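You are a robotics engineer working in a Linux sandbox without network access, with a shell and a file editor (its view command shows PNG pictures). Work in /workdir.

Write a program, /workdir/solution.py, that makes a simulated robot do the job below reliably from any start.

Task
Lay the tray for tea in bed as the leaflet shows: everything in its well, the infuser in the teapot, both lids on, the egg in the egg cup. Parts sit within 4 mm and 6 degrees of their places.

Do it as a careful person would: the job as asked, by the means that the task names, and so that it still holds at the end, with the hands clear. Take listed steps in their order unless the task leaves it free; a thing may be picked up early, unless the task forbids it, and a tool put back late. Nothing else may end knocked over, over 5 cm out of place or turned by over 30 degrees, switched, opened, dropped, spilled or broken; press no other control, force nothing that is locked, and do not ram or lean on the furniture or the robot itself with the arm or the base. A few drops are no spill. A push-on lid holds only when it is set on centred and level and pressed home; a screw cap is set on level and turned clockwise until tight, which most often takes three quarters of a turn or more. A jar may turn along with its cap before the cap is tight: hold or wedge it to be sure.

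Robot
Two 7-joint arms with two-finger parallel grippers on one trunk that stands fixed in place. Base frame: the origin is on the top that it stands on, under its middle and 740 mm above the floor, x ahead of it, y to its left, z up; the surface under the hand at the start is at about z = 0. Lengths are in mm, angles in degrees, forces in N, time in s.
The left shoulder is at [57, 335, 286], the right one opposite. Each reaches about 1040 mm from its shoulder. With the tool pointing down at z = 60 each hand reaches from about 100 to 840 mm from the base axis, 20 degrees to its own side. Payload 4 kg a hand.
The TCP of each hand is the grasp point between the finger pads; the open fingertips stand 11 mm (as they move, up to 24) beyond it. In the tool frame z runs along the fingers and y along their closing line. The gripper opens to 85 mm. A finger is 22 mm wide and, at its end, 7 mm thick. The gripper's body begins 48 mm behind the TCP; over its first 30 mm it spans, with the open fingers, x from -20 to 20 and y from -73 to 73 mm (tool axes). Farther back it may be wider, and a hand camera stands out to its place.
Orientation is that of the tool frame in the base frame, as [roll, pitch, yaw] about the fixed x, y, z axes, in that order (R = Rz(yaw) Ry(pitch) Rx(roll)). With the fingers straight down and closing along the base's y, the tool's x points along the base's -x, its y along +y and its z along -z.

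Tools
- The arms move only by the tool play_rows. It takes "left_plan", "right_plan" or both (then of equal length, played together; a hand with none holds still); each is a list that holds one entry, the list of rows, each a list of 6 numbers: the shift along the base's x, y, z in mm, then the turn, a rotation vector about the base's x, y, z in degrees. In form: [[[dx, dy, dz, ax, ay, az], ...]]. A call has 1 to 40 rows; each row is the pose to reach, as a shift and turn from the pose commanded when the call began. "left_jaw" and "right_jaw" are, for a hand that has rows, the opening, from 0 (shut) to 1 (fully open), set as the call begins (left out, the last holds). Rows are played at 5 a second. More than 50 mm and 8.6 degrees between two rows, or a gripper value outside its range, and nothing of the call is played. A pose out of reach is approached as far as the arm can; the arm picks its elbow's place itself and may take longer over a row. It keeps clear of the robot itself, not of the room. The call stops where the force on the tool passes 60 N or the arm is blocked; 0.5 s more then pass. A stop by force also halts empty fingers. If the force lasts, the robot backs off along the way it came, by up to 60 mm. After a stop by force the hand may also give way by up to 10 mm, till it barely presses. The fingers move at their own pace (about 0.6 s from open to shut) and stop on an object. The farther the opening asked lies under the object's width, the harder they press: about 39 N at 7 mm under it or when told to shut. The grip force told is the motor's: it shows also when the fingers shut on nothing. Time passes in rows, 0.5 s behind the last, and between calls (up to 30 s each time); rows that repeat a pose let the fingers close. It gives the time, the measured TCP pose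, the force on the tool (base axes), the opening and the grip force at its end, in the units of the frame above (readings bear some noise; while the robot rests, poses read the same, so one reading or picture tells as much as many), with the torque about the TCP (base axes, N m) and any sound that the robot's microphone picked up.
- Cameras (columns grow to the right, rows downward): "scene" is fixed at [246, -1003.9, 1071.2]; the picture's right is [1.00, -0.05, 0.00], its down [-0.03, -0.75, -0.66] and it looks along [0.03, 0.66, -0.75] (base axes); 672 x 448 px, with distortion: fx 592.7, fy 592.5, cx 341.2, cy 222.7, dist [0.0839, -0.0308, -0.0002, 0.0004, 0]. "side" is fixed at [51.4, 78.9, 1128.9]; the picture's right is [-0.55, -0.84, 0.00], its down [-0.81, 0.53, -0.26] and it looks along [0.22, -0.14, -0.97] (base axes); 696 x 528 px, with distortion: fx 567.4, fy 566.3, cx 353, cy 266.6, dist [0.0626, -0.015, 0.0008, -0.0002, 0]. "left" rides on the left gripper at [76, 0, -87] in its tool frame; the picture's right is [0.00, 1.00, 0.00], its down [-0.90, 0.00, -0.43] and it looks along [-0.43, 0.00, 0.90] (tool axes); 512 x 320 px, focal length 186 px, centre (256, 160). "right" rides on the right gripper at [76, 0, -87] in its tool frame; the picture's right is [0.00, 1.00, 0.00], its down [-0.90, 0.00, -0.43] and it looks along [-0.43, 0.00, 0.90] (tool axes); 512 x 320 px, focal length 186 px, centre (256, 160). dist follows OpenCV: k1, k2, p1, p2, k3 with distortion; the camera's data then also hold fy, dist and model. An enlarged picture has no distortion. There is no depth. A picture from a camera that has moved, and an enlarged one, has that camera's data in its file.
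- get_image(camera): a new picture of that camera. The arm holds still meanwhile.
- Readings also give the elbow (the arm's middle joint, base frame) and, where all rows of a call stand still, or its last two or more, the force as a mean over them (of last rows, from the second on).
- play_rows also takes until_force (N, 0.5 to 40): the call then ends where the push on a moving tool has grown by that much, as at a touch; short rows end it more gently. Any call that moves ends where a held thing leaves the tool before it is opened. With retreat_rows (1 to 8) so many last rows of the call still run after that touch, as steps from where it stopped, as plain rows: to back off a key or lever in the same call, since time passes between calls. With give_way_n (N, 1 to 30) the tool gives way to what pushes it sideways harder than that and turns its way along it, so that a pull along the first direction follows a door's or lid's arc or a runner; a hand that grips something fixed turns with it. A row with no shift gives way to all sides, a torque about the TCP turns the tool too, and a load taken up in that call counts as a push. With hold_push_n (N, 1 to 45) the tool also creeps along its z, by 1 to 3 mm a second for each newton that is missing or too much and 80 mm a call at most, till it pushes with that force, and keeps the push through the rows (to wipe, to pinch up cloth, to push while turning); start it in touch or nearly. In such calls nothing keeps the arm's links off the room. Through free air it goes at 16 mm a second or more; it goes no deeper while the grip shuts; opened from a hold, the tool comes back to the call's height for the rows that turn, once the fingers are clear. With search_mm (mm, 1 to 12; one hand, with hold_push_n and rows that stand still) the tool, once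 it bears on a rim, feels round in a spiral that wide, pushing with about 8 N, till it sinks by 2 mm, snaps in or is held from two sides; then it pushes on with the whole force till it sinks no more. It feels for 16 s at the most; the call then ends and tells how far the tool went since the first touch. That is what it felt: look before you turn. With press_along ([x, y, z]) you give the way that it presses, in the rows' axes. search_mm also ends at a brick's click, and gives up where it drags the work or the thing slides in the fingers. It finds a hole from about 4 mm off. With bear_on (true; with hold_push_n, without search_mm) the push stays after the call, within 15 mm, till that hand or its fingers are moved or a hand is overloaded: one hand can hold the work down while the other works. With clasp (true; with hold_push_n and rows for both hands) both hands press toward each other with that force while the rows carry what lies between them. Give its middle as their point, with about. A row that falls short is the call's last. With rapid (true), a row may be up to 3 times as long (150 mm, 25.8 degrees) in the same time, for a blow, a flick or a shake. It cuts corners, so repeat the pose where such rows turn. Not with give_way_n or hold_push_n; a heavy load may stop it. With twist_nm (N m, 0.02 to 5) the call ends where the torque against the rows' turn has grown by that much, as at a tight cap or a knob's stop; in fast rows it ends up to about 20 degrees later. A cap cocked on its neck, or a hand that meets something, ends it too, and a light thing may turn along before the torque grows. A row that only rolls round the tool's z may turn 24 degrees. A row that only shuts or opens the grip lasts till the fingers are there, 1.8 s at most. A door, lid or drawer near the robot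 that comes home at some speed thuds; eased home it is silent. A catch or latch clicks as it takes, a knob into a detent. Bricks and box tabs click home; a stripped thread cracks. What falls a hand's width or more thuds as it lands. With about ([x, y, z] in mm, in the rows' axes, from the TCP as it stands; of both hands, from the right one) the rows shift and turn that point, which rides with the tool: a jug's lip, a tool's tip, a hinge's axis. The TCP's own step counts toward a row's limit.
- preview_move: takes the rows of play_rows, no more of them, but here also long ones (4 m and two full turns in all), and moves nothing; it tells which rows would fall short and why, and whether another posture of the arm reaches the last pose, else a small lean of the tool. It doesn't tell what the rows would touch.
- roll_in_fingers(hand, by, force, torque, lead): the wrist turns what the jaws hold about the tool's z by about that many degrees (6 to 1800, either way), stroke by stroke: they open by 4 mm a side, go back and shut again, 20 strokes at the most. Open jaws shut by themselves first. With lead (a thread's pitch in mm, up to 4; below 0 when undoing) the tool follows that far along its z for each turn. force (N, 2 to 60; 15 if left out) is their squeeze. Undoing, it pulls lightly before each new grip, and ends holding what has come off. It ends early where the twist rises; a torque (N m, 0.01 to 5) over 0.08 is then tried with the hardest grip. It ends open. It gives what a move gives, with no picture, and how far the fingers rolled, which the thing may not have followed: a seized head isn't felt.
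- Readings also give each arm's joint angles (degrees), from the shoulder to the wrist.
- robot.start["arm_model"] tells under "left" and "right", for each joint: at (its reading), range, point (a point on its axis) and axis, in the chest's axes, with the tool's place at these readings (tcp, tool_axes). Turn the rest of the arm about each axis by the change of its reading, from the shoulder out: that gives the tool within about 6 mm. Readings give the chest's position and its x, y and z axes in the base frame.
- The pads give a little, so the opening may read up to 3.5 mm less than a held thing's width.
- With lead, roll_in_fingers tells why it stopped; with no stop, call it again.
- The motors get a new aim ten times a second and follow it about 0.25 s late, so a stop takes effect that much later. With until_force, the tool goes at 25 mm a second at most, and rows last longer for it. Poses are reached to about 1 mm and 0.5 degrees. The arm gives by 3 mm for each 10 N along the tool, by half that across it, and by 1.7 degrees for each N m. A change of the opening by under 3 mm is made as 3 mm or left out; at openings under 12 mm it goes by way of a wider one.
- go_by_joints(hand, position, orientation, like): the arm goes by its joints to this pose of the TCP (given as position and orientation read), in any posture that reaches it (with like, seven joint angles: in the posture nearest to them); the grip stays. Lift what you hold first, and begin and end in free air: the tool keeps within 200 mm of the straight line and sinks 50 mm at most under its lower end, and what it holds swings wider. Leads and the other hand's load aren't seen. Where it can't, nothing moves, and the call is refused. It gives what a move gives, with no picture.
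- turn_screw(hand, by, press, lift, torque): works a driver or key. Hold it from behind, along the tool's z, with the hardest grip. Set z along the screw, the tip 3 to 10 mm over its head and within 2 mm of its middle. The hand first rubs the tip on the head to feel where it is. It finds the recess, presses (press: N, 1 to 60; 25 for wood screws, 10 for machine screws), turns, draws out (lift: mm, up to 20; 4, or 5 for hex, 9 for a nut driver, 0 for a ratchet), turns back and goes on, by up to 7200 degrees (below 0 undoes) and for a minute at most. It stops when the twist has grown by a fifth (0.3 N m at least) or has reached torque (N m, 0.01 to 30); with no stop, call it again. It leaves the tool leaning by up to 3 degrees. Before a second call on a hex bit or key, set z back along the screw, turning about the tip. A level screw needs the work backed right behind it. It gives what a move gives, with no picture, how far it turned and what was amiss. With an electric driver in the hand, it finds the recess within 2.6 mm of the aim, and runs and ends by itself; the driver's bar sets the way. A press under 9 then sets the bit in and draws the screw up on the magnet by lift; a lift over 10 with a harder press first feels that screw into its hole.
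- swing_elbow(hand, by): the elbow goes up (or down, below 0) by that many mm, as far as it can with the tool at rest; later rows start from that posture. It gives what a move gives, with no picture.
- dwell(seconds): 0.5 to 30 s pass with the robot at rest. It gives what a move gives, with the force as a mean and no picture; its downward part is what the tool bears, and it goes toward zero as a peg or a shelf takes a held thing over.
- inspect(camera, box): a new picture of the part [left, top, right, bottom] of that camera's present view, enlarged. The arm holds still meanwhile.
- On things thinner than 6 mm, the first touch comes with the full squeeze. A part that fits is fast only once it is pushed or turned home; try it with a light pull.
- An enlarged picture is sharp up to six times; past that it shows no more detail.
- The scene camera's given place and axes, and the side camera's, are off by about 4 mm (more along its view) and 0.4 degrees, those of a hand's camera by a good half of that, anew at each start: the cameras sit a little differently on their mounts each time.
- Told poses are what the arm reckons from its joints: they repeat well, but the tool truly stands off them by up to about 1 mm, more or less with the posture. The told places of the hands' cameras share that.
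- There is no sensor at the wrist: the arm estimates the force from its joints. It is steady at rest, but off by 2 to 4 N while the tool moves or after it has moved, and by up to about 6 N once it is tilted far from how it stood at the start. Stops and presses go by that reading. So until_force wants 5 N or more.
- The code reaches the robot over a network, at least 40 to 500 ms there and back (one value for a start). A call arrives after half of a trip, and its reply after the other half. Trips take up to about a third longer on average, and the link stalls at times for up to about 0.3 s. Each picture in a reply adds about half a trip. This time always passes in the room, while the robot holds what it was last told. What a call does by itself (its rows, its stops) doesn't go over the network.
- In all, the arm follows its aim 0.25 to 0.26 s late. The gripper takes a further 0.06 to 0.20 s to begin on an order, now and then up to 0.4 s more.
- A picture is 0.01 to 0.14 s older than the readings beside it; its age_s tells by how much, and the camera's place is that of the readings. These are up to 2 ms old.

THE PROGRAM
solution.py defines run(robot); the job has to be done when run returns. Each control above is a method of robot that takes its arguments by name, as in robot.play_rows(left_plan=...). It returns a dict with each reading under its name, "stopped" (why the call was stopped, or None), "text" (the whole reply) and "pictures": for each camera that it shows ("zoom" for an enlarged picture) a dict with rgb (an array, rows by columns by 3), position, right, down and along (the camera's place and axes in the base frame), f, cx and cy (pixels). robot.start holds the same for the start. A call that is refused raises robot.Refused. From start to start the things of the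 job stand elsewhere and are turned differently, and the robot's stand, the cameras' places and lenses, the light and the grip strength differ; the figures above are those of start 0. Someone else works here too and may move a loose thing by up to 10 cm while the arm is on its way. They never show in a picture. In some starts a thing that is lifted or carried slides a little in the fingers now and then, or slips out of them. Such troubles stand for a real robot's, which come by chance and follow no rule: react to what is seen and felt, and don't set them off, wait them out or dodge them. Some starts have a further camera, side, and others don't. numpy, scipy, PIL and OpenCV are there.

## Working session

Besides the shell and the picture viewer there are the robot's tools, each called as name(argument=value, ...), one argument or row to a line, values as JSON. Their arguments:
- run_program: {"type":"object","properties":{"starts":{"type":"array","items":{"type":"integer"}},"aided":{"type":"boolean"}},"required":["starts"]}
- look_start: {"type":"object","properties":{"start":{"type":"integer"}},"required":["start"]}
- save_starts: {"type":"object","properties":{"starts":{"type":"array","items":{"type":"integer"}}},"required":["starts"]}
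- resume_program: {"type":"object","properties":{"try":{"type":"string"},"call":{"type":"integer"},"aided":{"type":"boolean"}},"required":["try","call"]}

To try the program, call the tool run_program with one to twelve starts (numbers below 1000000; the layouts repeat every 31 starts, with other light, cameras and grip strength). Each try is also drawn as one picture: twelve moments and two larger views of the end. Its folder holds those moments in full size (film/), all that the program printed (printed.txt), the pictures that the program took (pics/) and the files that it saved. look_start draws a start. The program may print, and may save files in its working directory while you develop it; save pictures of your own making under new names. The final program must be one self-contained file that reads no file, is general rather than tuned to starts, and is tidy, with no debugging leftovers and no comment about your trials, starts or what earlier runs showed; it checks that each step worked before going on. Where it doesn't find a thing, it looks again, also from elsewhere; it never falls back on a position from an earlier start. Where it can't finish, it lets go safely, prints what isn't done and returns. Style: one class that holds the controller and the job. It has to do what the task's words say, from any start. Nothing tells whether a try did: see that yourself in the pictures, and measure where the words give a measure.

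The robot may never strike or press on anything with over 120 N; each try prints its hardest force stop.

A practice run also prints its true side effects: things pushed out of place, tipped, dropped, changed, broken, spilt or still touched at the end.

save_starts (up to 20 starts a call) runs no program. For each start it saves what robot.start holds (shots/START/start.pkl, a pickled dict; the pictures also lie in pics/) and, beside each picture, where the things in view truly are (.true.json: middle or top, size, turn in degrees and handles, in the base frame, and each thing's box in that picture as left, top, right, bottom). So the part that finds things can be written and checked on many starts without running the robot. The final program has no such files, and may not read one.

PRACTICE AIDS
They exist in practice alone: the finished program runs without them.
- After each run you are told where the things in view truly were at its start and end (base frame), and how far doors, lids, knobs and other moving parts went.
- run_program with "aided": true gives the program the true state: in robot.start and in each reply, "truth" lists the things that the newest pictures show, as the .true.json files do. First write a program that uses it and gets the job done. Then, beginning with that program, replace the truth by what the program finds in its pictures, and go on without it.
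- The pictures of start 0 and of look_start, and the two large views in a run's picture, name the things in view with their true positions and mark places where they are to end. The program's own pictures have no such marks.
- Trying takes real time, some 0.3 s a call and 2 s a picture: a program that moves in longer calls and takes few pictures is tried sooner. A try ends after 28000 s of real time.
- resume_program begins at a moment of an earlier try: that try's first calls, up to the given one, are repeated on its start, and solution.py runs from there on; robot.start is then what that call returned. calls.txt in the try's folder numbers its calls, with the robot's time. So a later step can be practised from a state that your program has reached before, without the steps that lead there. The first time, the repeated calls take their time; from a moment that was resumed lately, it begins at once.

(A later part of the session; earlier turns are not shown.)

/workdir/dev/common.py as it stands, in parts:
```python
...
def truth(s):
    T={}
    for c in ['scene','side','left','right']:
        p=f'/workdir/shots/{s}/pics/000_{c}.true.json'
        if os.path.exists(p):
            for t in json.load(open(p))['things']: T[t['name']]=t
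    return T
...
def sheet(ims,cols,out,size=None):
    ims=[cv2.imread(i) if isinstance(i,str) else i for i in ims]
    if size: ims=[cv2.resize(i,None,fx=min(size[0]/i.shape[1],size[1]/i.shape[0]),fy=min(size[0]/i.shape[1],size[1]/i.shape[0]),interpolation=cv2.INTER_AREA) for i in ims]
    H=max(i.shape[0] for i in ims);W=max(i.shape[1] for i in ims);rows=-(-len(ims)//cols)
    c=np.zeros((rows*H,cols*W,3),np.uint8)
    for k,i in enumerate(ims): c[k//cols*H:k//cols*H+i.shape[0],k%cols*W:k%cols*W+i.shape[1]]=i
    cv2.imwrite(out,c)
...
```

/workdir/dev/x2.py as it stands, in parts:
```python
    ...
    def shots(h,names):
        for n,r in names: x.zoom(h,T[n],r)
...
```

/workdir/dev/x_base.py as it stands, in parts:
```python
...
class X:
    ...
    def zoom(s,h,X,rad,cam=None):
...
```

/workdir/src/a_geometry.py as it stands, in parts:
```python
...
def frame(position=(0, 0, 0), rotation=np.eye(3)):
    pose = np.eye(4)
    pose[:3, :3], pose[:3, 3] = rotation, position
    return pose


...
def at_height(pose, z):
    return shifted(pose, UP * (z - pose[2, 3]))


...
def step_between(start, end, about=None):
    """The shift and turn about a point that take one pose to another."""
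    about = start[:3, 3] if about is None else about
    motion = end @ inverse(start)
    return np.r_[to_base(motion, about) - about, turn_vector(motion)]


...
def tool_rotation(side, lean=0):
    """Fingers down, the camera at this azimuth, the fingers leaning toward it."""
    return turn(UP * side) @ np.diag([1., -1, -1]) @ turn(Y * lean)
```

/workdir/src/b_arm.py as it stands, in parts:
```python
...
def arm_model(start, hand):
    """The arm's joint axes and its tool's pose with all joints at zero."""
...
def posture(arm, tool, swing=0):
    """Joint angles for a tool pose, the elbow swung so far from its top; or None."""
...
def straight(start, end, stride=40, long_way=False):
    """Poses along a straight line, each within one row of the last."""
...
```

```bash
cd /workdir && cat > dev/x5.py <<'E'
def run(robot):
    import sys,json,time; sys.stdout=open("log.txt","w",buffering=1)
    arms={h:arm_model(robot.start,h) for h in('left','right')}
    last=dict(robot.start); shots=[]; truth={t['name']:t for t in robot.start.get('truth',[])}
    def pose(h): return frame(last[h+'_position'],Rotation.from_euler('xyz',last[h+'_orientation'],degrees=True).as_matrix())
    def rows(h,T):
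        a=pose(h); last.update(robot.play_rows(**{h+'_plan':[[step_between(a,p).tolist() for p in straight(a,T,48)]]})); print(h,last['time'],last[h+'_joint angles'],last['stopped'])
    def joints(h,T):
        q=posture(arms[h],T); last.update(robot.go_by_joints(hand=h,position=T[:3,3].tolist(),orientation=Rotation.from_matrix(T[:3,:3]).as_euler('xyz',degrees=True).tolist(),like=q.tolist())); print(h,last['time'],q.round(1),last[h+'_joint angles'],last['stopped'])
    def snap(h,box):
        r=robot.inspect(camera=h,box=box); shots.append(dict(hand=h,tool=pose(h).tolist(),width=last[h+'_gripper_width']))
        for t in r.get('truth',[]): truth[t['name']]=t
    for h in arms: rows(h,at_height(pose(h),330))
    joints('left',frame((370,300,330),tool_rotation(0))); joints('right',frame((370,-430,330),tool_rotation(0)))
    S={'left':[(370,300),(530,300),(500,60),(220,60),(240,300)],'right':[(370,-430),(530,-430),(530,-200),(220,-170),(220,-430)]}
    for h in arms:
        for k,(x,y) in enumerate(S[h]):
            if k: joints(h,frame((x,y,330),tool_rotation(0)))
            snap(h,[104,0,408,190])
        joints(h,frame((330,-50,260),tool_rotation(0))); snap(h,[104,0,408,190])
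        joints(h,frame((290,-50,260),tool_rotation(180))); snap(h,[104,0,408,190])
        joints(h,frame((370,S[h][0][1],330),tool_rotation(0)))
    json.dump(dict(shots=shots,truth=truth),open('shots.json','w'))
E
cat src/a_geometry.py src/b_arm.py dev/x5.py > solution.py
```

```text
(no output)
```

run_program(
  starts=[8,21],
  aided=true,
)

```text
start 8: the program ran to its end; ended at 84 s after 32 calls; force stops 0; side effects: none; picture: runs/009_start8/film.png
truly, at the start (base frame, mm): bamboo bed tray middle [287.0, -161.0, 18.0], turned -90.0 degrees; small green teapot middle [338.0, -427.0, 54.0], turned 12.0 degrees; yellow cup middle [340.0, 150.0, 42.0], turned 180.0 degrees; white milk jug middle [421.0, -507.0, 42.0], turned -78.0 degrees; white sugar pot middle [453.0, -624.0, 25.0], turned 110.0 degrees; blue egg cup middle [313.0, 292.0, 23.0], turned 130.0 degrees; red sand timer middle [238.0, 145.0, 47.0], turned 180.0 degrees; steel infuser middle [312.0, -561.0, 36.0], turned 11.0 degrees; green teapot lid middle [1.0, -580.0, 16.0], turned 141.0 degrees; white sugar lid middle [188.0, 85.0, 24.0], turned 180.0 degrees; boiled egg middle [177.0, 292.0, 27.0], turned -15.0 degrees; tea tray leaflet middle [541.0, -124.0, 133.0], turned -94.0 degrees; white china board middle [297.0, -470.0, 4.0], turned 12.0 degrees; enamel mug middle [545.0, -852.0, 145.0], turned 180.0 degrees; white egg board middle [268.0, 140.0, 10.0], turned -90.0 degrees; lid middle [545.0, -952.0, 188.0], turned 180.0 degrees
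truly, at the end (base frame, mm): bamboo bed tray middle [287.0, -161.0, 18.0], turned -90.0 degrees; small green teapot middle [338.0, -427.0, 54.0], turned 12.0 degrees; yellow cup middle [340.0, 150.0, 42.0], turned 180.0 degrees; white milk jug middle [421.0, -507.0, 42.0], turned -78.0 degrees; white sugar pot middle [453.0, -624.0, 25.0], turned 110.0 degrees; blue egg cup middle [313.0, 292.0, 23.0], turned 130.0 degrees; red sand timer middle [238.0, 145.0, 47.0], turned 180.0 degrees; steel infuser middle [312.0, -561.0, 36.0], turned 11.0 degrees; green teapot lid middle [1.0, -580.0, 16.0], turned 141.0 degrees; white sugar lid middle [188.0, 85.0, 24.0], turned 180.0 degrees; boiled egg middle [177.0, 292.0, 27.0], turned -15.0 degrees; white china board middle [297.0, -470.0, 4.0], turned 12.0 degrees; white egg board middle [268.0, 140.0, 10.0], turned -90.0 degrees; succulent middle [620.0, 365.0, 53.0], turned -160.0 degrees; tea tray leaflet middle [541.0, -124.0, 133.0], turned -94.0 degrees

start 21: the program ran to its end; ended at 96 s after 32 calls; force stops 0; side effects: none; picture: runs/009_start21/film.png
truly, at the start (base frame, mm): bamboo bed tray middle [313.0, -15.0, 18.0], turned -90.0 degrees; small green teapot middle [384.0, -361.0, 54.0], turned 4.0 degrees; yellow cup middle [390.0, 300.0, 42.0], turned 180.0 degrees; white milk jug middle [649.0, -286.0, 34.0], turned -39.0 degrees; white sugar pot middle [411.0, -476.0, 31.0], turned -138.0 degrees; blue egg cup middle [318.0, 230.0, 31.0], turned 180.0 degrees; red sand timer middle [288.0, 295.0, 47.0], turned 180.0 degrees; steel infuser middle [225.0, -303.0, 36.0], turned -48.0 degrees; green teapot lid middle [146.0, -151.0, 16.0], turned 1.0 degrees;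 white sugar lid middle [189.0, 472.0, 16.0], turned -83.0 degrees; tea tray leaflet middle [586.0, 20.0, 133.0], turned -86.0 degrees; white egg board middle [318.0, 290.0, 10.0], turned -90.0 degrees; succulent middle [670.0, 515.0, 53.0], turned -160.0 degrees; white china board middle [384.0, -368.0, 4.0], turned 8.0 degrees
truly, at the end (base frame, mm): bamboo bed tray middle [313.0, -15.0, 18.0], turned -90.0 degrees; small green teapot middle [384.0, -361.0, 54.0], turned 4.0 degrees; yellow cup middle [390.0, 300.0, 42.0], turned 180.0 degrees; white milk jug middle [649.0, -286.0, 34.0], turned -39.0 degrees; white sugar pot middle [411.0, -476.0, 31.0], turned -138.0 degrees; blue egg cup middle [318.0, 230.0, 31.0], turned 180.0 degrees; red sand timer middle [288.0, 295.0, 47.0], turned 180.0 degrees; steel infuser middle [225.0, -303.0, 36.0], turned -48.0 degrees; green teapot lid middle [146.0, -151.0, 16.0], turned 1.0 degrees; white sugar lid middle [189.0, 472.0, 16.0], turned -83.0 degrees; boiled egg middle [127.0, 254.0, 27.0], turned -174.0 degrees; white egg board middle [318.0, 290.0, 10.0], turned -90.0 degrees; white china board middle [384.0, -368.0, 4.0], turned 8.0 degrees; tea tray leaflet middle [586.0, 20.0, 133.0], turned -86.0 degrees
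```

```bash
cd /workdir; cat runs/009_start21/log.txt; python -c "
import sys; sys.path.insert(0,'dev')
from common import *
import glob
fs=sorted(glob.glob('runs/009_start21/pics/*zoom.png'))
sheet(fs[:5]+fs[7:12]+fs[5:7],3,'out/a.png',(512,320))
"
```

```text
left 1.1 [-46.6, 31.4, -82.7, 87.9, 31.4, 87.7, 144.0] None
right 2.5 [11.4, 23.4, -31.2, 76.2, 12.0, 83.4, 138.1] None
left 11.1 [  5.5   0.6   0.  101.7  -0.   77.7  -5.5] [-8.7, 1.1, -14.4, 101.3, 0.4, 77.7, -5.7] None
right 18.2 [-17.9   2.5   0.   99.7  -0.   77.7  17.9] [-13.4, 2.3, 4.9, 100.0, -0.1, 77.6, 18.5] None
left 21.2 [ 3.7 22.2  0.  74.4  0.  83.4 -3.7] [3.7, 22.3, 0.2, 74.3, -0.1, 83.7, -3.5] None
left 24.6 [ 31.5  28.7   0.   64.1   0.   87.2 -31.5] [30.6, 28.9, -1.4, 63.9, 0.6, 87.3, -31.8] None
left 28.3 [ 59.4   0.9   0.  101.4  -0.   77.7 -59.4] [51.1, 1.0, -8.2, 101.3, 0.1, 77.5, -59.3] None
left 32.6 [  9.5 -17.7  -0.  116.4   0.   81.4  -9.5] [9.1, -17.8, 0.2, 116.3, 0.0, 81.5, -8.9] None
left 36.9 [ 54.6  23.7  -0.   85.2   0.   71.1 -54.6] [53.7, 23.7, -1.1, 85.2, 0.4, 71.1, -54.8] None
left 47.6 [ 58.8  20.8  -0.   89.6   0.   69.6 121.2] [56.5, 20.9, -2.9, 89.6, 1.0, 69.5, 120.2] None
left 55.7 [  5.5   0.6   0.  101.7  -0.   77.7  -5.5] [13.0, 0.4, 7.9, 102.0, -0.2, 77.6, -5.1] None
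right 58.8 [-12.   23.5   0.   72.4  -0.   84.1  12. ] [-11.4, 23.6, 1.1, 72.3, -0.3, 84.1, 12.5] None
right 62.1 [ 15.4  24.5  -0.   70.8  -0.   84.7 -15.4] [15.0, 24.6, -0.7, 70.8, 0.5, 84.7, -15.6] None
right 65.8 [ 45.  -11.3  -0.  112.1  -0.   79.2 -45. ] [42.5, -11.3, -1.8, 112.1, -0.4, 79.3, -44.1] None
right 71.5 [-32.  -16.8   0.  115.8  -0.   81.   32. ] [-30.4, -16.9, 1.2, 115.8, 0.5, 81.1, 31.4] None
right 77.3 [ 46.   13.8  -0.   99.6  -0.   66.6 -46. ] [43.1, 14.1, -3.5, 99.4, 0.9, 66.7, -46.9] None
right 88.0 [ 50.6  10.4  -0.  104.    0.   65.5 129.4] [51.4, 10.3, 1.3, 104.3, -0.2, 65.3, 129.8] None
right 95.4 [-17.9   2.5   0.   99.7  -0.   77.7  17.9] [-6.3, 2.2, 12.6, 100.1, -0.7, 77.8, 19.1] None
```

View /workdir/out/a.png

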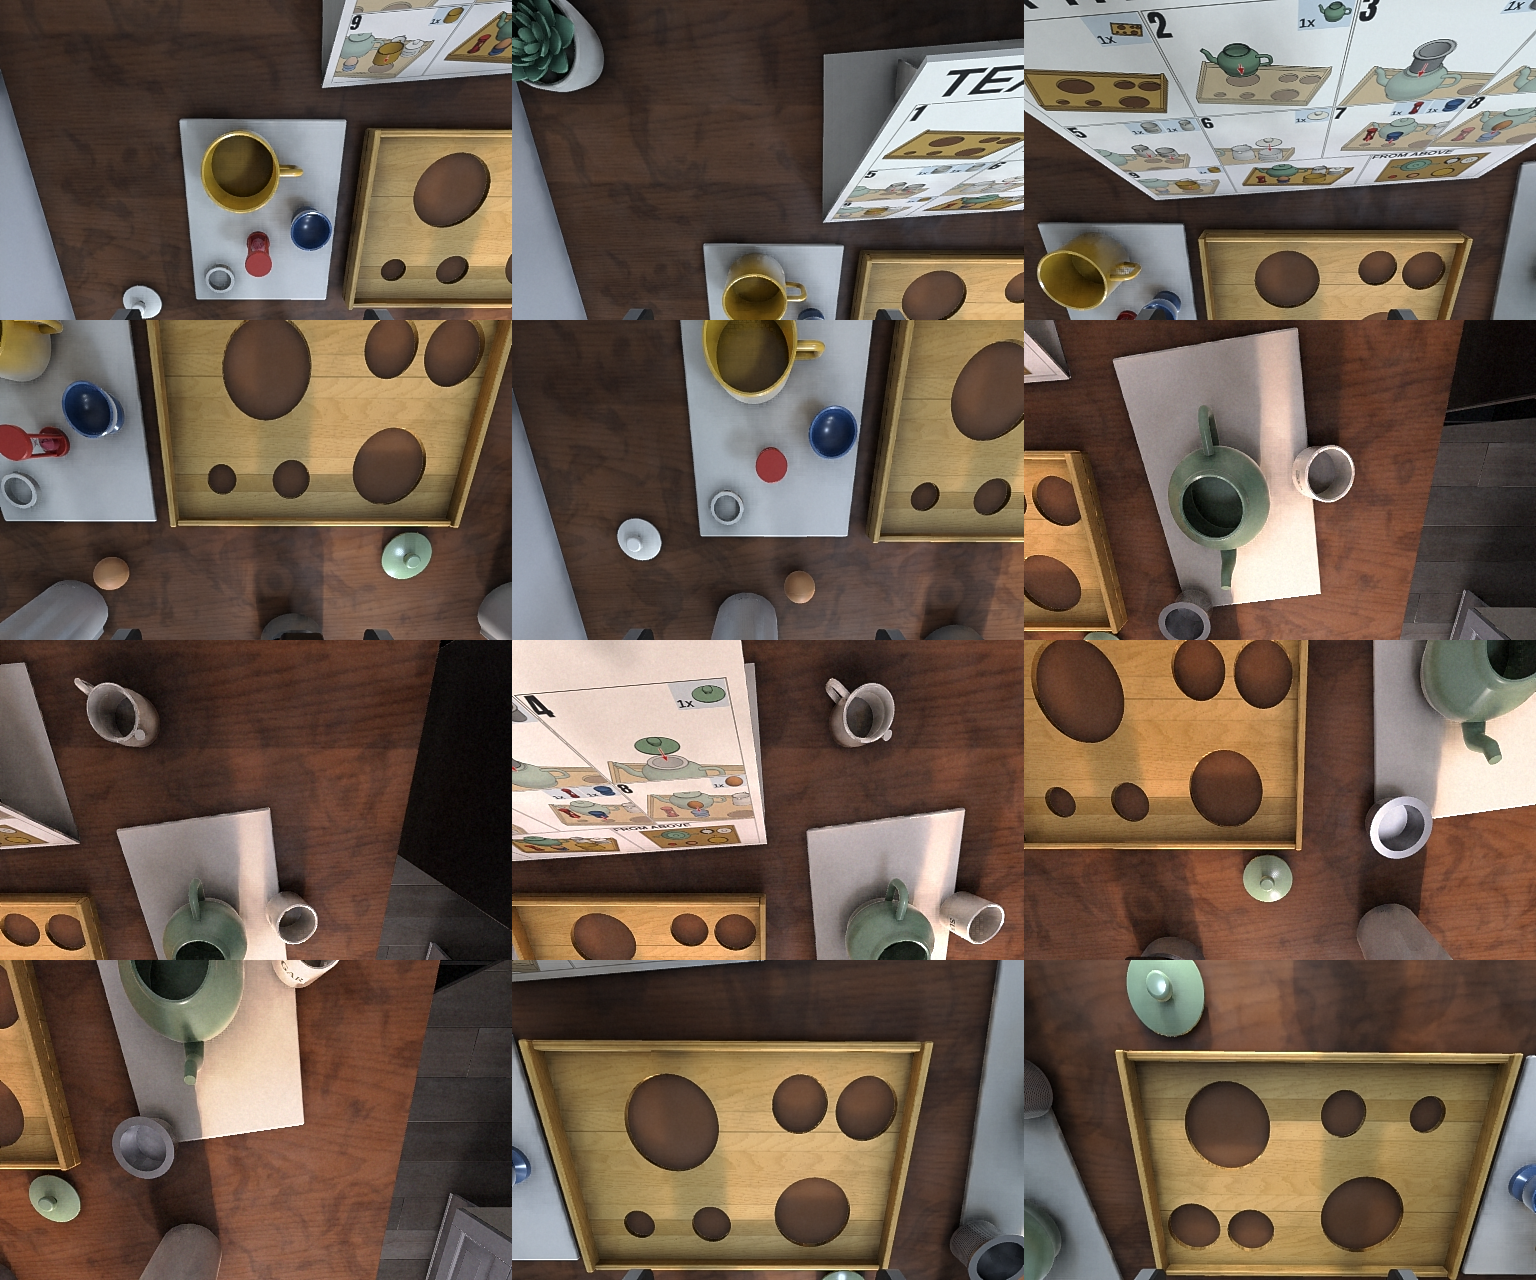

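run_program(
  starts=[4,5,6,12,13,14,17,22,23,28],
  aided=true,
)

```text
start 4: the program ran to its end; ended at 86 s after 32 calls; force stops 0; side effects: none; picture: runs/010_start4/film.png
truly, at the start (base frame, mm): bamboo bed tray middle [346.0, -11.0, 18.0], turned -90.0 degrees; small green teapot middle [386.0, -287.0, 54.0], turned 9.0 degrees; yellow cup middle [390.0, 300.0, 42.0], turned 180.0 degrees; white milk jug middle [611.0, -391.0, 34.0], turned -156.0 degrees; white sugar pot middle [374.0, -512.0, 25.0], turned -178.0 degrees; blue egg cup middle [318.0, 230.0, 31.0], turned 180.0 degrees; red sand timer middle [299.0, 310.0, 47.0], turned -113.0 degrees; steel infuser middle [123.0, -128.0, 28.0], turned 159.0 degrees; green teapot lid middle [245.0, -456.0, 21.0], turned -31.0 degrees; white sugar lid middle [238.0, 235.0, 24.0], turned 180.0 degrees; boiled egg middle [292.0, 463.0, 19.0], turned -99.0 degrees; white china board middle [342.0, -328.0, 4.0], turned 9.0 degrees; tea tray leaflet middle [602.0, -23.0, 133.0], turned -90.0 degrees; white egg board middle [318.0, 290.0, 10.0], turned -90.0 degrees
truly, at the end (base frame, mm): bamboo bed tray middle [346.0, -11.0, 18.0], turned -90.0 degrees; small green teapot middle [386.0, -287.0, 54.0], turned 9.0 degrees; yellow cup middle [390.0, 300.0, 42.0], turned 180.0 degrees; white milk jug middle [611.0, -391.0, 34.0], turned -156.0 degrees; white sugar pot middle [374.0, -512.0, 25.0], turned -178.0 degrees; blue egg cup middle [318.0, 230.0, 31.0], turned 180.0 degrees; red sand timer middle [299.0, 310.0, 47.0], turned -113.0 degrees; steel infuser middle [123.0, -128.0, 28.0], turned 159.0 degrees; green teapot lid middle [245.0, -456.0, 21.0], turned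 -31.0 degrees; white sugar lid middle [238.0, 235.0, 24.0], turned 180.0 degrees; boiled egg middle [292.0, 463.0, 19.0], turned -99.0 degrees; white egg board middle [318.0, 290.0, 10.0], turned -90.0 degrees; white china board middle [342.0, -328.0, 4.0], turned 9.0 degrees; enamel mug middle [595.0, -702.0, 145.0], turned 180.0 degrees

start 5: the program ran to its end; ended at 82 s after 32 calls; force stops 0; side effects: none; picture: runs/010_start5/film.png
truly, at the start (base frame, mm): bamboo bed tray middle [331.0, -58.0, 18.0], turned -89.0 degrees; small green teapot middle [389.0, -332.0, 54.0], turned 15.0 degrees; yellow cup middle [390.0, 250.0, 42.0], turned 180.0 degrees; white milk jug middle [626.0, -387.0, 34.0], turned -86.0 degrees; white sugar pot middle [345.0, -530.0, 25.0], turned -49.0 degrees; blue egg cup middle [364.0, 401.0, 23.0], turned -2.0 degrees; red sand timer middle [288.0, 245.0, 47.0], turned 180.0 degrees; steel infuser middle [555.0, -473.0, 28.0], turned -163.0 degrees; green teapot lid middle [242.0, -492.0, 24.0], turned -118.0 degrees; white sugar lid middle [264.0, 418.0, 16.0], turned -47.0 degrees; boiled egg middle [152.0, 345.0, 27.0], turned -111.0 degrees; tea tray leaflet middle [576.0, -28.0, 133.0], turned -89.0 degrees; white china board middle [349.0, -377.0, 4.0], turned 15.0 degrees; white egg board middle [318.0, 240.0, 10.0], turned -90.0 degrees
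truly, at the end (base frame, mm): bamboo bed tray middle [331.0, -58.0, 18.0], turned -89.0 degrees; small green teapot middle [389.0, -332.0, 54.0], turned 15.0 degrees; yellow cup middle [390.0, 250.0, 42.0], turned 180.0 degrees; white milk jug middle [626.0, -387.0, 34.0], turned -86.0 degrees; white sugar pot middle [345.0, -530.0, 25.0], turned -49.0 degrees; blue egg cup middle [364.0, 401.0, 23.0], turned -2.0 degrees; red sand timer middle [288.0, 245.0, 47.0], turned 180.0 degrees; steel infuser middle [555.0, -473.0, 28.0], turned -163.0 degrees; green teapot lid middle [242.0, -492.0, 24.0], turned -118.0 degrees; white sugar lid middle [264.0, 418.0, 16.0], turned -47.0 degrees; boiled egg middle [152.0, 345.0, 27.0], turned -111.0 degrees; white china board middle [349.0, -377.0, 4.0], turned 15.0 degrees; white egg board middle [318.0, 240.0, 10.0], turned -90.0 degrees; enamel mug middle [595.0, -752.0, 145.0], turned 180.0 degrees

start 6: the program ran to its end; ended at 83 s after 32 calls; force stops 0; side effects: none; picture: runs/010_start6/film.png
truly, at the start (base frame, mm): bamboo bed tray middle [313.0, -15.0, 18.0], turned -90.0 degrees; small green teapot middle [384.0, -274.0, 54.0], turned 10.0 degrees; yellow cup middle [390.0, 335.0, 42.0], turned 113.0 degrees; white milk jug middle [478.0, -393.0, 42.0], turned 145.0 degrees; white sugar pot middle [140.0, -156.0, 25.0], turned 82.0 degrees; blue egg cup middle [318.0, 230.0, 31.0], turned 180.0 degrees; red sand timer middle [288.0, 295.0, 47.0], turned 180.0 degrees; steel infuser middle [158.0, -250.0, 33.0], turned 12.0 degrees; green teapot lid middle [331.0, -518.0, 16.0], turned -135.0 degrees; white sugar lid middle [217.0, 291.0, 24.0], turned 86.0 degrees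; boiled egg middle [253.0, 434.0, 21.0], turned -168.0 degrees; white egg board middle [318.0, 290.0, 10.0], turned -90.0 degrees; tea tray leaflet middle [595.0, -15.0, 133.0], turned -90.0 degrees; white china board middle [341.0, -316.0, 4.0], turned 10.0 degrees; succulent middle [670.0, 515.0, 53.0], turned -160.0 degrees
truly, at the end (base frame, mm): bamboo bed tray middle [313.0, -15.0, 18.0], turned -90.0 degrees; small green teapot middle [384.0, -274.0, 54.0], turned 10.0 degrees; yellow cup middle [390.0, 335.0, 42.0], turned 113.0 degrees; white milk jug middle [478.0, -393.0, 42.0], turned 145.0 degrees; white sugar pot middle [140.0, -156.0, 25.0], turned 82.0 degrees; blue egg cup middle [318.0, 230.0, 31.0], turned 180.0 degrees; red sand timer middle [288.0, 295.0, 47.0], turned 180.0 degrees; steel infuser middle [158.0, -250.0, 33.0], turned 12.0 degrees; green teapot lid middle [331.0, -518.0, 16.0], turned -135.0 degrees; white sugar lid middle [217.0, 291.0, 24.0], turned 86.0 degrees; boiled egg middle [253.0, 434.0, 21.0], turned -168.0 degrees; white egg board middle [318.0, 290.0, 10.0], turned -90.0 degrees; white china board middle [341.0, -316.0, 4.0], turned 10.0 degrees

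start 12: the program ran to its end; ended at 82 s after 32 calls; force stops 0; side effects: none; picture: runs/010_start12/film.png
truly, at the start (base frame, mm): bamboo bed tray middle [313.0, -115.0, 18.0], turned -90.0 degrees; small green teapot middle [399.0, -401.0, 54.0], turned 14.0 degrees; yellow cup middle [390.0, 200.0, 42.0], turned 180.0 degrees; white milk jug middle [598.0, -511.0, 34.0], turned 0.0 degrees; white sugar pot middle [395.0, -563.0, 29.0], turned 40.0 degrees; blue egg cup middle [296.0, 284.0, 31.0], turned -175.0 degrees; red sand timer middle [288.0, 195.0, 47.0], turned 180.0 degrees; steel infuser middle [140.0, -239.0, 28.0], turned 91.0 degrees; green teapot lid middle [237.0, -561.0, 24.0], turned 99.0 degrees; white sugar lid middle [71.0, 214.0, 16.0], turned 8.0 degrees; boiled egg middle [393.0, 310.0, 27.0], turned -68.0 degrees; white egg board middle [318.0, 190.0, 10.0], turned -90.0 degrees; tea tray leaflet middle [601.0, -107.0, 133.0], turned -92.0 degrees; white china board middle [359.0, -446.0, 4.0], turned 14.0 degrees
truly, at the end (base frame, mm): bamboo bed tray middle [313.0, -115.0, 18.0], turned -90.0 degrees; small green teapot middle [399.0, -401.0, 54.0], turned 14.0 degrees; yellow cup middle [390.0, 200.0, 42.0], turned 180.0 degrees; white milk jug middle [598.0, -511.0, 34.0], turned 0.0 degrees; white sugar pot middle [395.0, -563.0, 29.0], turned 40.0 degrees; blue egg cup middle [296.0, 284.0, 31.0], turned -175.0 degrees; red sand timer middle [288.0, 195.0, 47.0], turned 180.0 degrees; steel infuser middle [140.0, -239.0, 28.0], turned 91.0 degrees; green teapot lid middle [237.0, -561.0, 24.0], turned 99.0 degrees; white sugar lid middle [71.0, 214.0, 16.0], turned 8.0 degrees; boiled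 egg middle [393.0, 310.0, 27.0], turned -68.0 degrees; white china board middle [359.0, -446.0, 4.0], turned 14.0 degrees; white egg board middle [318.0, 190.0, 10.0], turned -90.0 degrees; succulent middle [670.0, 415.0, 53.0], turned -160.0 degrees

start 13: the program ran to its end; ended at 94 s after 32 calls; force stops 0; side effects: none; picture: runs/010_start13/film.png
truly, at the start (base frame, mm): bamboo bed tray middle [313.0, -115.0, 18.0], turned -90.0 degrees; small green teapot middle [389.0, -391.0, 54.0], turned 8.0 degrees; yellow cup middle [390.0, 200.0, 42.0], turned 180.0 degrees; white milk jug middle [515.0, -529.0, 34.0], turned -5.0 degrees; white sugar pot middle [156.0, -407.0, 29.0], turned -169.0 degrees; blue egg cup middle [318.0, 130.0, 31.0], turned 180.0 degrees; red sand timer middle [296.0, 225.0, 47.0], turned 178.0 degrees; steel infuser middle [137.0, -603.0, 28.0], turned -96.0 degrees; green teapot lid middle [243.0, -496.0, 24.0], turned -172.0 degrees; white sugar lid middle [98.0, 160.0, 16.0], turned -67.0 degrees; boiled egg middle [351.0, 347.0, 19.0], turned 6.0 degrees; tea tray leaflet middle [585.0, -74.0, 133.0], turned -87.0 degrees; white egg board middle [318.0, 190.0, 10.0], turned -90.0 degrees; white china board middle [345.0, -432.0, 4.0], turned 8.0 degrees
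truly, at the end (base frame, mm): bamboo bed tray middle [313.0, -115.0, 18.0], turned -90.0 degrees; small green teapot middle [389.0, -391.0, 54.0], turned 8.0 degrees; yellow cup middle [390.0, 200.0, 42.0], turned 180.0 degrees; white milk jug middle [515.0, -529.0, 34.0], turned -5.0 degrees; white sugar pot middle [156.0, -407.0, 29.0], turned -169.0 degrees; blue egg cup middle [318.0, 130.0, 31.0], turned 180.0 degrees; red sand timer middle [296.0, 225.0, 47.0], turned 178.0 degrees; steel infuser middle [137.0, -603.0, 28.0], turned -96.0 degrees; green teapot lid middle [243.0, -496.0, 24.0], turned -172.0 degrees; white sugar lid middle [98.0, 160.0, 16.0], turned -67.0 degrees; boiled egg middle [351.0, 347.0, 19.0], turned 6.0 degrees; white china board middle [345.0, -432.0, 4.0], turned 8.0 degrees; white egg board middle [318.0, 190.0, 10.0], turned -90.0 degrees; succulent middle [670.0, 415.0, 53.0], turned -160.0 degrees

start 14: the program ran to its end; ended at 83 s after 32 calls; force stops 0; side effects: none; picture: runs/010_start14/film.png
truly, at the start (base frame, mm): bamboo bed tray middle [335.0, -13.0, 18.0], turned -89.0 degrees; small green teapot middle [391.0, -280.0, 54.0], turned 13.0 degrees; yellow cup middle [390.0, 300.0, 42.0], turned 180.0 degrees; white milk jug middle [611.0, -305.0, 34.0], turned 16.0 degrees; white sugar pot middle [349.0, -386.0, 33.0], turned 13.0 degrees; blue egg cup middle [318.0, 230.0, 31.0], turned 180.0 degrees; red sand timer middle [288.0, 295.0, 47.0], turned 180.0 degrees; steel infuser middle [312.0, -507.0, 28.0], turned 166.0 degrees; green teapot lid middle [230.0, -370.0, 24.0], turned -106.0 degrees; white sugar lid middle [183.0, 464.0, 16.0], turned 139.0 degrees; boiled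 egg middle [233.0, 350.0, 37.0], turned -180.0 degrees; tea tray leaflet middle [607.0, -20.0, 133.0], turned -92.0 degrees; white egg board middle [318.0, 290.0, 10.0], turned -90.0 degrees; white china board middle [350.0, -324.0, 4.0], turned 13.0 degrees
truly, at the end (base frame, mm): bamboo bed tray middle [335.0, -13.0, 18.0], turned -89.0 degrees; small green teapot middle [391.0, -280.0, 54.0], turned 13.0 degrees; yellow cup middle [390.0, 300.0, 42.0], turned 180.0 degrees; white milk jug middle [611.0, -305.0, 34.0], turned 16.0 degrees; white sugar pot middle [349.0, -386.0, 33.0], turned 13.0 degrees; blue egg cup middle [318.0, 230.0, 31.0], turned 180.0 degrees; red sand timer middle [288.0, 295.0, 47.0], turned 180.0 degrees; steel infuser middle [312.0, -507.0, 28.0], turned 166.0 degrees; green teapot lid middle [230.0, -370.0, 24.0], turned -106.0 degrees; white sugar lid middle [183.0, 464.0, 16.0], turned 139.0 degrees; boiled egg middle [233.0, 350.0, 37.0], turned -180.0 degrees; white egg board middle [318.0, 290.0, 10.0], turned -90.0 degrees; white china board middle [350.0, -324.0, 4.0], turned 13.0 degrees; enamel mug middle [595.0, -702.0, 145.0], turned 180.0 degrees

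start 17: the program ran to its end; ended at 82 s after 32 calls; force stops 0; side effects: none; picture: runs/010_start17/film.png
truly, at the start (base frame, mm): bamboo bed tray middle [313.0, 35.0, 18.0], turned -90.0 degrees; small green teapot middle [389.0, -245.0, 54.0], turned 13.0 degrees; yellow cup middle [390.0, 350.0, 42.0], turned 180.0 degrees; white milk jug middle [464.0, -443.0, 34.0], turned 105.0 degrees; white sugar pot middle [347.0, -417.0, 29.0], turned 41.0 degrees; blue egg cup middle [99.0, 459.0, 23.0], turned 92.0 degrees; red sand timer middle [308.0, 385.0, 47.0], turned 38.0 degrees; steel infuser middle [141.0, -228.0, 28.0], turned -61.0 degrees; green teapot lid middle [270.0, -403.0, 24.0], turned 100.0 degrees; white sugar lid middle [238.0, 285.0, 24.0], turned 180.0 degrees; boiled egg middle [363.0, 475.0, 27.0], turned 134.0 degrees; tea tray leaflet middle [593.0, 84.0, 133.0], turned -94.0 degrees; succulent middle [670.0, 565.0, 53.0], turned -160.0 degrees; white egg board middle [318.0, 340.0, 10.0], turned -90.0 degrees; white china board middle [348.0, -289.0, 4.0], turned 13.0 degrees
truly, at the end (base frame, mm): bamboo bed tray middle [313.0, 35.0, 18.0], turned -90.0 degrees; small green teapot middle [389.0, -245.0, 54.0], turned 13.0 degrees; yellow cup middle [390.0, 350.0, 42.0], turned 180.0 degrees; white milk jug middle [464.0, -443.0, 34.0], turned 105.0 degrees; white sugar pot middle [347.0, -417.0, 29.0], turned 41.0 degrees; blue egg cup middle [99.0, 459.0, 23.0], turned 92.0 degrees; red sand timer middle [308.0, 385.0, 47.0], turned 38.0 degrees; steel infuser middle [141.0, -228.0, 28.0], turned -61.0 degrees; green teapot lid middle [270.0, -403.0, 24.0], turned 100.0 degrees; white sugar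 lid middle [238.0, 285.0, 24.0], turned 180.0 degrees; boiled egg middle [363.0, 475.0, 27.0], turned 134.0 degrees; white egg board middle [318.0, 340.0, 10.0], turned -90.0 degrees; white china board middle [348.0, -289.0, 4.0], turned 13.0 degrees; enamel mug middle [595.0, -651.0, 145.0], turned -180.0 degrees; tea tray leaflet middle [593.0, 84.0, 133.0], turned -94.0 degrees; lid middle [595.0, -752.0, 188.0], turned 180.0 degrees

start 22: the program ran to its end; ended at 81 s after 32 calls; force stops 0; side effects: none; picture: runs/010_start22/film.png
truly, at the start (base frame, mm): bamboo bed tray middle [326.0, 38.0, 18.0], turned -89.0 degrees; small green teapot middle [389.0, -226.0, 54.0], turned 12.0 degrees; yellow cup middle [406.0, 358.0, 42.0], turned 179.0 degrees; white milk jug middle [470.0, -412.0, 34.0], turned -176.0 degrees; white sugar pot middle [593.0, -255.0, 25.0], turned -78.0 degrees; blue egg cup middle [303.0, 429.0, 31.0], turned 134.0 degrees; red sand timer middle [307.0, 309.0, 47.0], turned -47.0 degrees; steel infuser middle [209.0, -233.0, 36.0], turned 141.0 degrees; green teapot lid middle [272.0, -381.0, 24.0], turned 61.0 degrees; white sugar lid middle [224.0, 338.0, 24.0], turned 88.0 degrees; boiled egg middle [402.0, 470.0, 27.0], turned -42.0 degrees; tea tray leaflet middle [602.0, 40.0, 133.0], turned -90.0 degrees; white egg board middle [333.0, 349.0, 10.0], turned -91.0 degrees; white china board middle [347.0, -270.0, 4.0], turned 12.0 degrees; succulent middle [670.0, 565.0, 53.0], turned -160.0 degrees
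truly, at the end (base frame, mm): bamboo bed tray middle [326.0, 38.0, 18.0], turned -89.0 degrees; small green teapot middle [389.0, -226.0, 54.0], turned 12.0 degrees; yellow cup middle [406.0, 358.0, 42.0], turned 179.0 degrees; white milk jug middle [470.0, -412.0, 34.0], turned -176.0 degrees; white sugar pot middle [593.0, -255.0, 25.0], turned -78.0 degrees; blue egg cup middle [303.0, 429.0, 31.0], turned 134.0 degrees; red sand timer middle [307.0, 309.0, 47.0], turned -47.0 degrees; steel infuser middle [209.0, -233.0, 36.0], turned 141.0 degrees; green teapot lid middle [272.0, -381.0, 24.0], turned 61.0 degrees; white sugar lid middle [224.0, 338.0, 24.0], turned 88.0 degrees; boiled egg middle [402.0, 470.0, 27.0], turned -42.0 degrees; white egg board middle [333.0, 349.0, 10.0], turned -91.0 degrees; white china board middle [347.0, -270.0, 4.0], turned 12.0 degrees; enamel mug middle [595.0, -651.0, 145.0], turned -180.0 degrees; tea tray leaflet middle [602.0, 40.0, 133.0], turned -90.0 degrees

start 23: the program ran to its end; ended at 82 s after 32 calls; force stops 0; side effects: none; picture: runs/010_start23/film.png
truly, at the start (base frame, mm): bamboo bed tray middle [313.0, -15.0, 18.0], turned -90.0 degrees; small green teapot middle [389.0, -277.0, 54.0], turned 12.0 degrees; yellow cup middle [390.0, 300.0, 42.0], turned 180.0 degrees; white milk jug middle [270.0, -429.0, 42.0], turned 39.0 degrees; white sugar pot middle [610.0, -282.0, 25.0], turned -169.0 degrees; blue egg cup middle [318.0, 230.0, 31.0], turned 180.0 degrees; red sand timer middle [288.0, 295.0, 47.0], turned 180.0 degrees; steel infuser middle [168.0, -297.0, 33.0], turned 71.0 degrees; green teapot lid middle [126.0, -198.0, 16.0], turned 175.0 degrees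; white sugar lid middle [187.0, 278.0, 22.0], turned 67.0 degrees; boiled egg middle [300.0, 420.0, 19.0], turned 112.0 degrees; tea tray leaflet middle [595.0, -15.0, 133.0], turned -90.0 degrees; white egg board middle [318.0, 290.0, 10.0], turned -90.0 degrees; white china board middle [347.0, -320.0, 4.0], turned 12.0 degrees; succulent middle [670.0, 515.0, 53.0], turned -160.0 degrees
truly, at the end (base frame, mm): bamboo bed tray middle [313.0, -15.0, 18.0], turned -90.0 degrees; small green teapot middle [389.0, -277.0, 54.0], turned 12.0 degrees; yellow cup middle [390.0, 300.0, 42.0], turned 180.0 degrees; white milk jug middle [270.0, -429.0, 42.0], turned 39.0 degrees; white sugar pot middle [610.0, -282.0, 25.0], turned -169.0 degrees; blue egg cup middle [318.0, 230.0, 31.0], turned 180.0 degrees; red sand timer middle [288.0, 295.0, 47.0], turned 180.0 degrees; steel infuser middle [168.0, -297.0, 33.0], turned 71.0 degrees; green teapot lid middle [126.0, -198.0, 16.0], turned 175.0 degrees; white sugar lid middle [187.0, 278.0, 22.0], turned 67.0 degrees; boiled egg middle [300.0, 420.0, 19.0], turned 112.0 degrees; white egg board middle [318.0, 290.0, 10.0], turned -90.0 degrees; white china board middle [347.0, -320.0, 4.0], turned 12.0 degrees

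start 28: the program ran to its end; ended at 80 s after 32 calls; force stops 0; side effects: none; picture: runs/010_start28/film.png
truly, at the start (base frame, mm): bamboo bed tray middle [349.0, 41.0, 18.0], turned -88.0 degrees; small green teapot middle [380.0, -243.0, 54.0], turned -164.0 degrees; yellow cup middle [390.0, 350.0, 42.0], turned 180.0 degrees; white milk jug middle [399.0, -360.0, 42.0], turned -159.0 degrees; white sugar pot middle [595.0, -319.0, 25.0], turned 46.0 degrees; blue egg cup middle [406.0, 459.0, 27.0], turned -82.0 degrees; red sand timer middle [288.0, 345.0, 47.0], turned 180.0 degrees; steel infuser middle [145.0, -206.0, 28.0], turned 22.0 degrees; green teapot lid middle [286.0, -407.0, 23.0], turned 107.0 degrees; white sugar lid middle [238.0, 285.0, 24.0], turned 180.0 degrees; boiled egg middle [479.0, 329.0, 27.0], turned -9.0 degrees; white china board middle [347.0, -282.0, 4.0], turned 15.0 degrees; tea tray leaflet middle [613.0, 51.0, 133.0], turned -87.0 degrees; white egg board middle [318.0, 340.0, 10.0], turned -90.0 degrees
truly, at the end (base frame, mm): bamboo bed tray middle [349.0, 41.0, 18.0], turned -88.0 degrees; small green teapot middle [380.0, -243.0, 54.0], turned -164.0 degrees; yellow cup middle [390.0, 350.0, 42.0], turned 180.0 degrees; white milk jug middle [399.0, -360.0, 42.0], turned -159.0 degrees; white sugar pot middle [595.0, -319.0, 25.0], turned 46.0 degrees; blue egg cup middle [406.0, 459.0, 27.0], turned -82.0 degrees; red sand timer middle [288.0, 345.0, 47.0], turned 180.0 degrees; steel infuser middle [145.0, -206.0, 28.0], turned 22.0 degrees; green teapot lid middle [286.0, -407.0, 23.0], turned 107.0 degrees; white sugar lid middle [238.0, 285.0, 24.0], turned 180.0 degrees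; boiled egg middle [479.0, 329.0, 27.0], turned -9.0 degrees; white egg board middle [318.0, 340.0, 10.0], turned -90.0 degrees; white china board middle [347.0, -282.0, 4.0], turned 15.0 degrees; tea tray leaflet middle [613.0, 51.0, 133.0], turned -87.0 degrees
```

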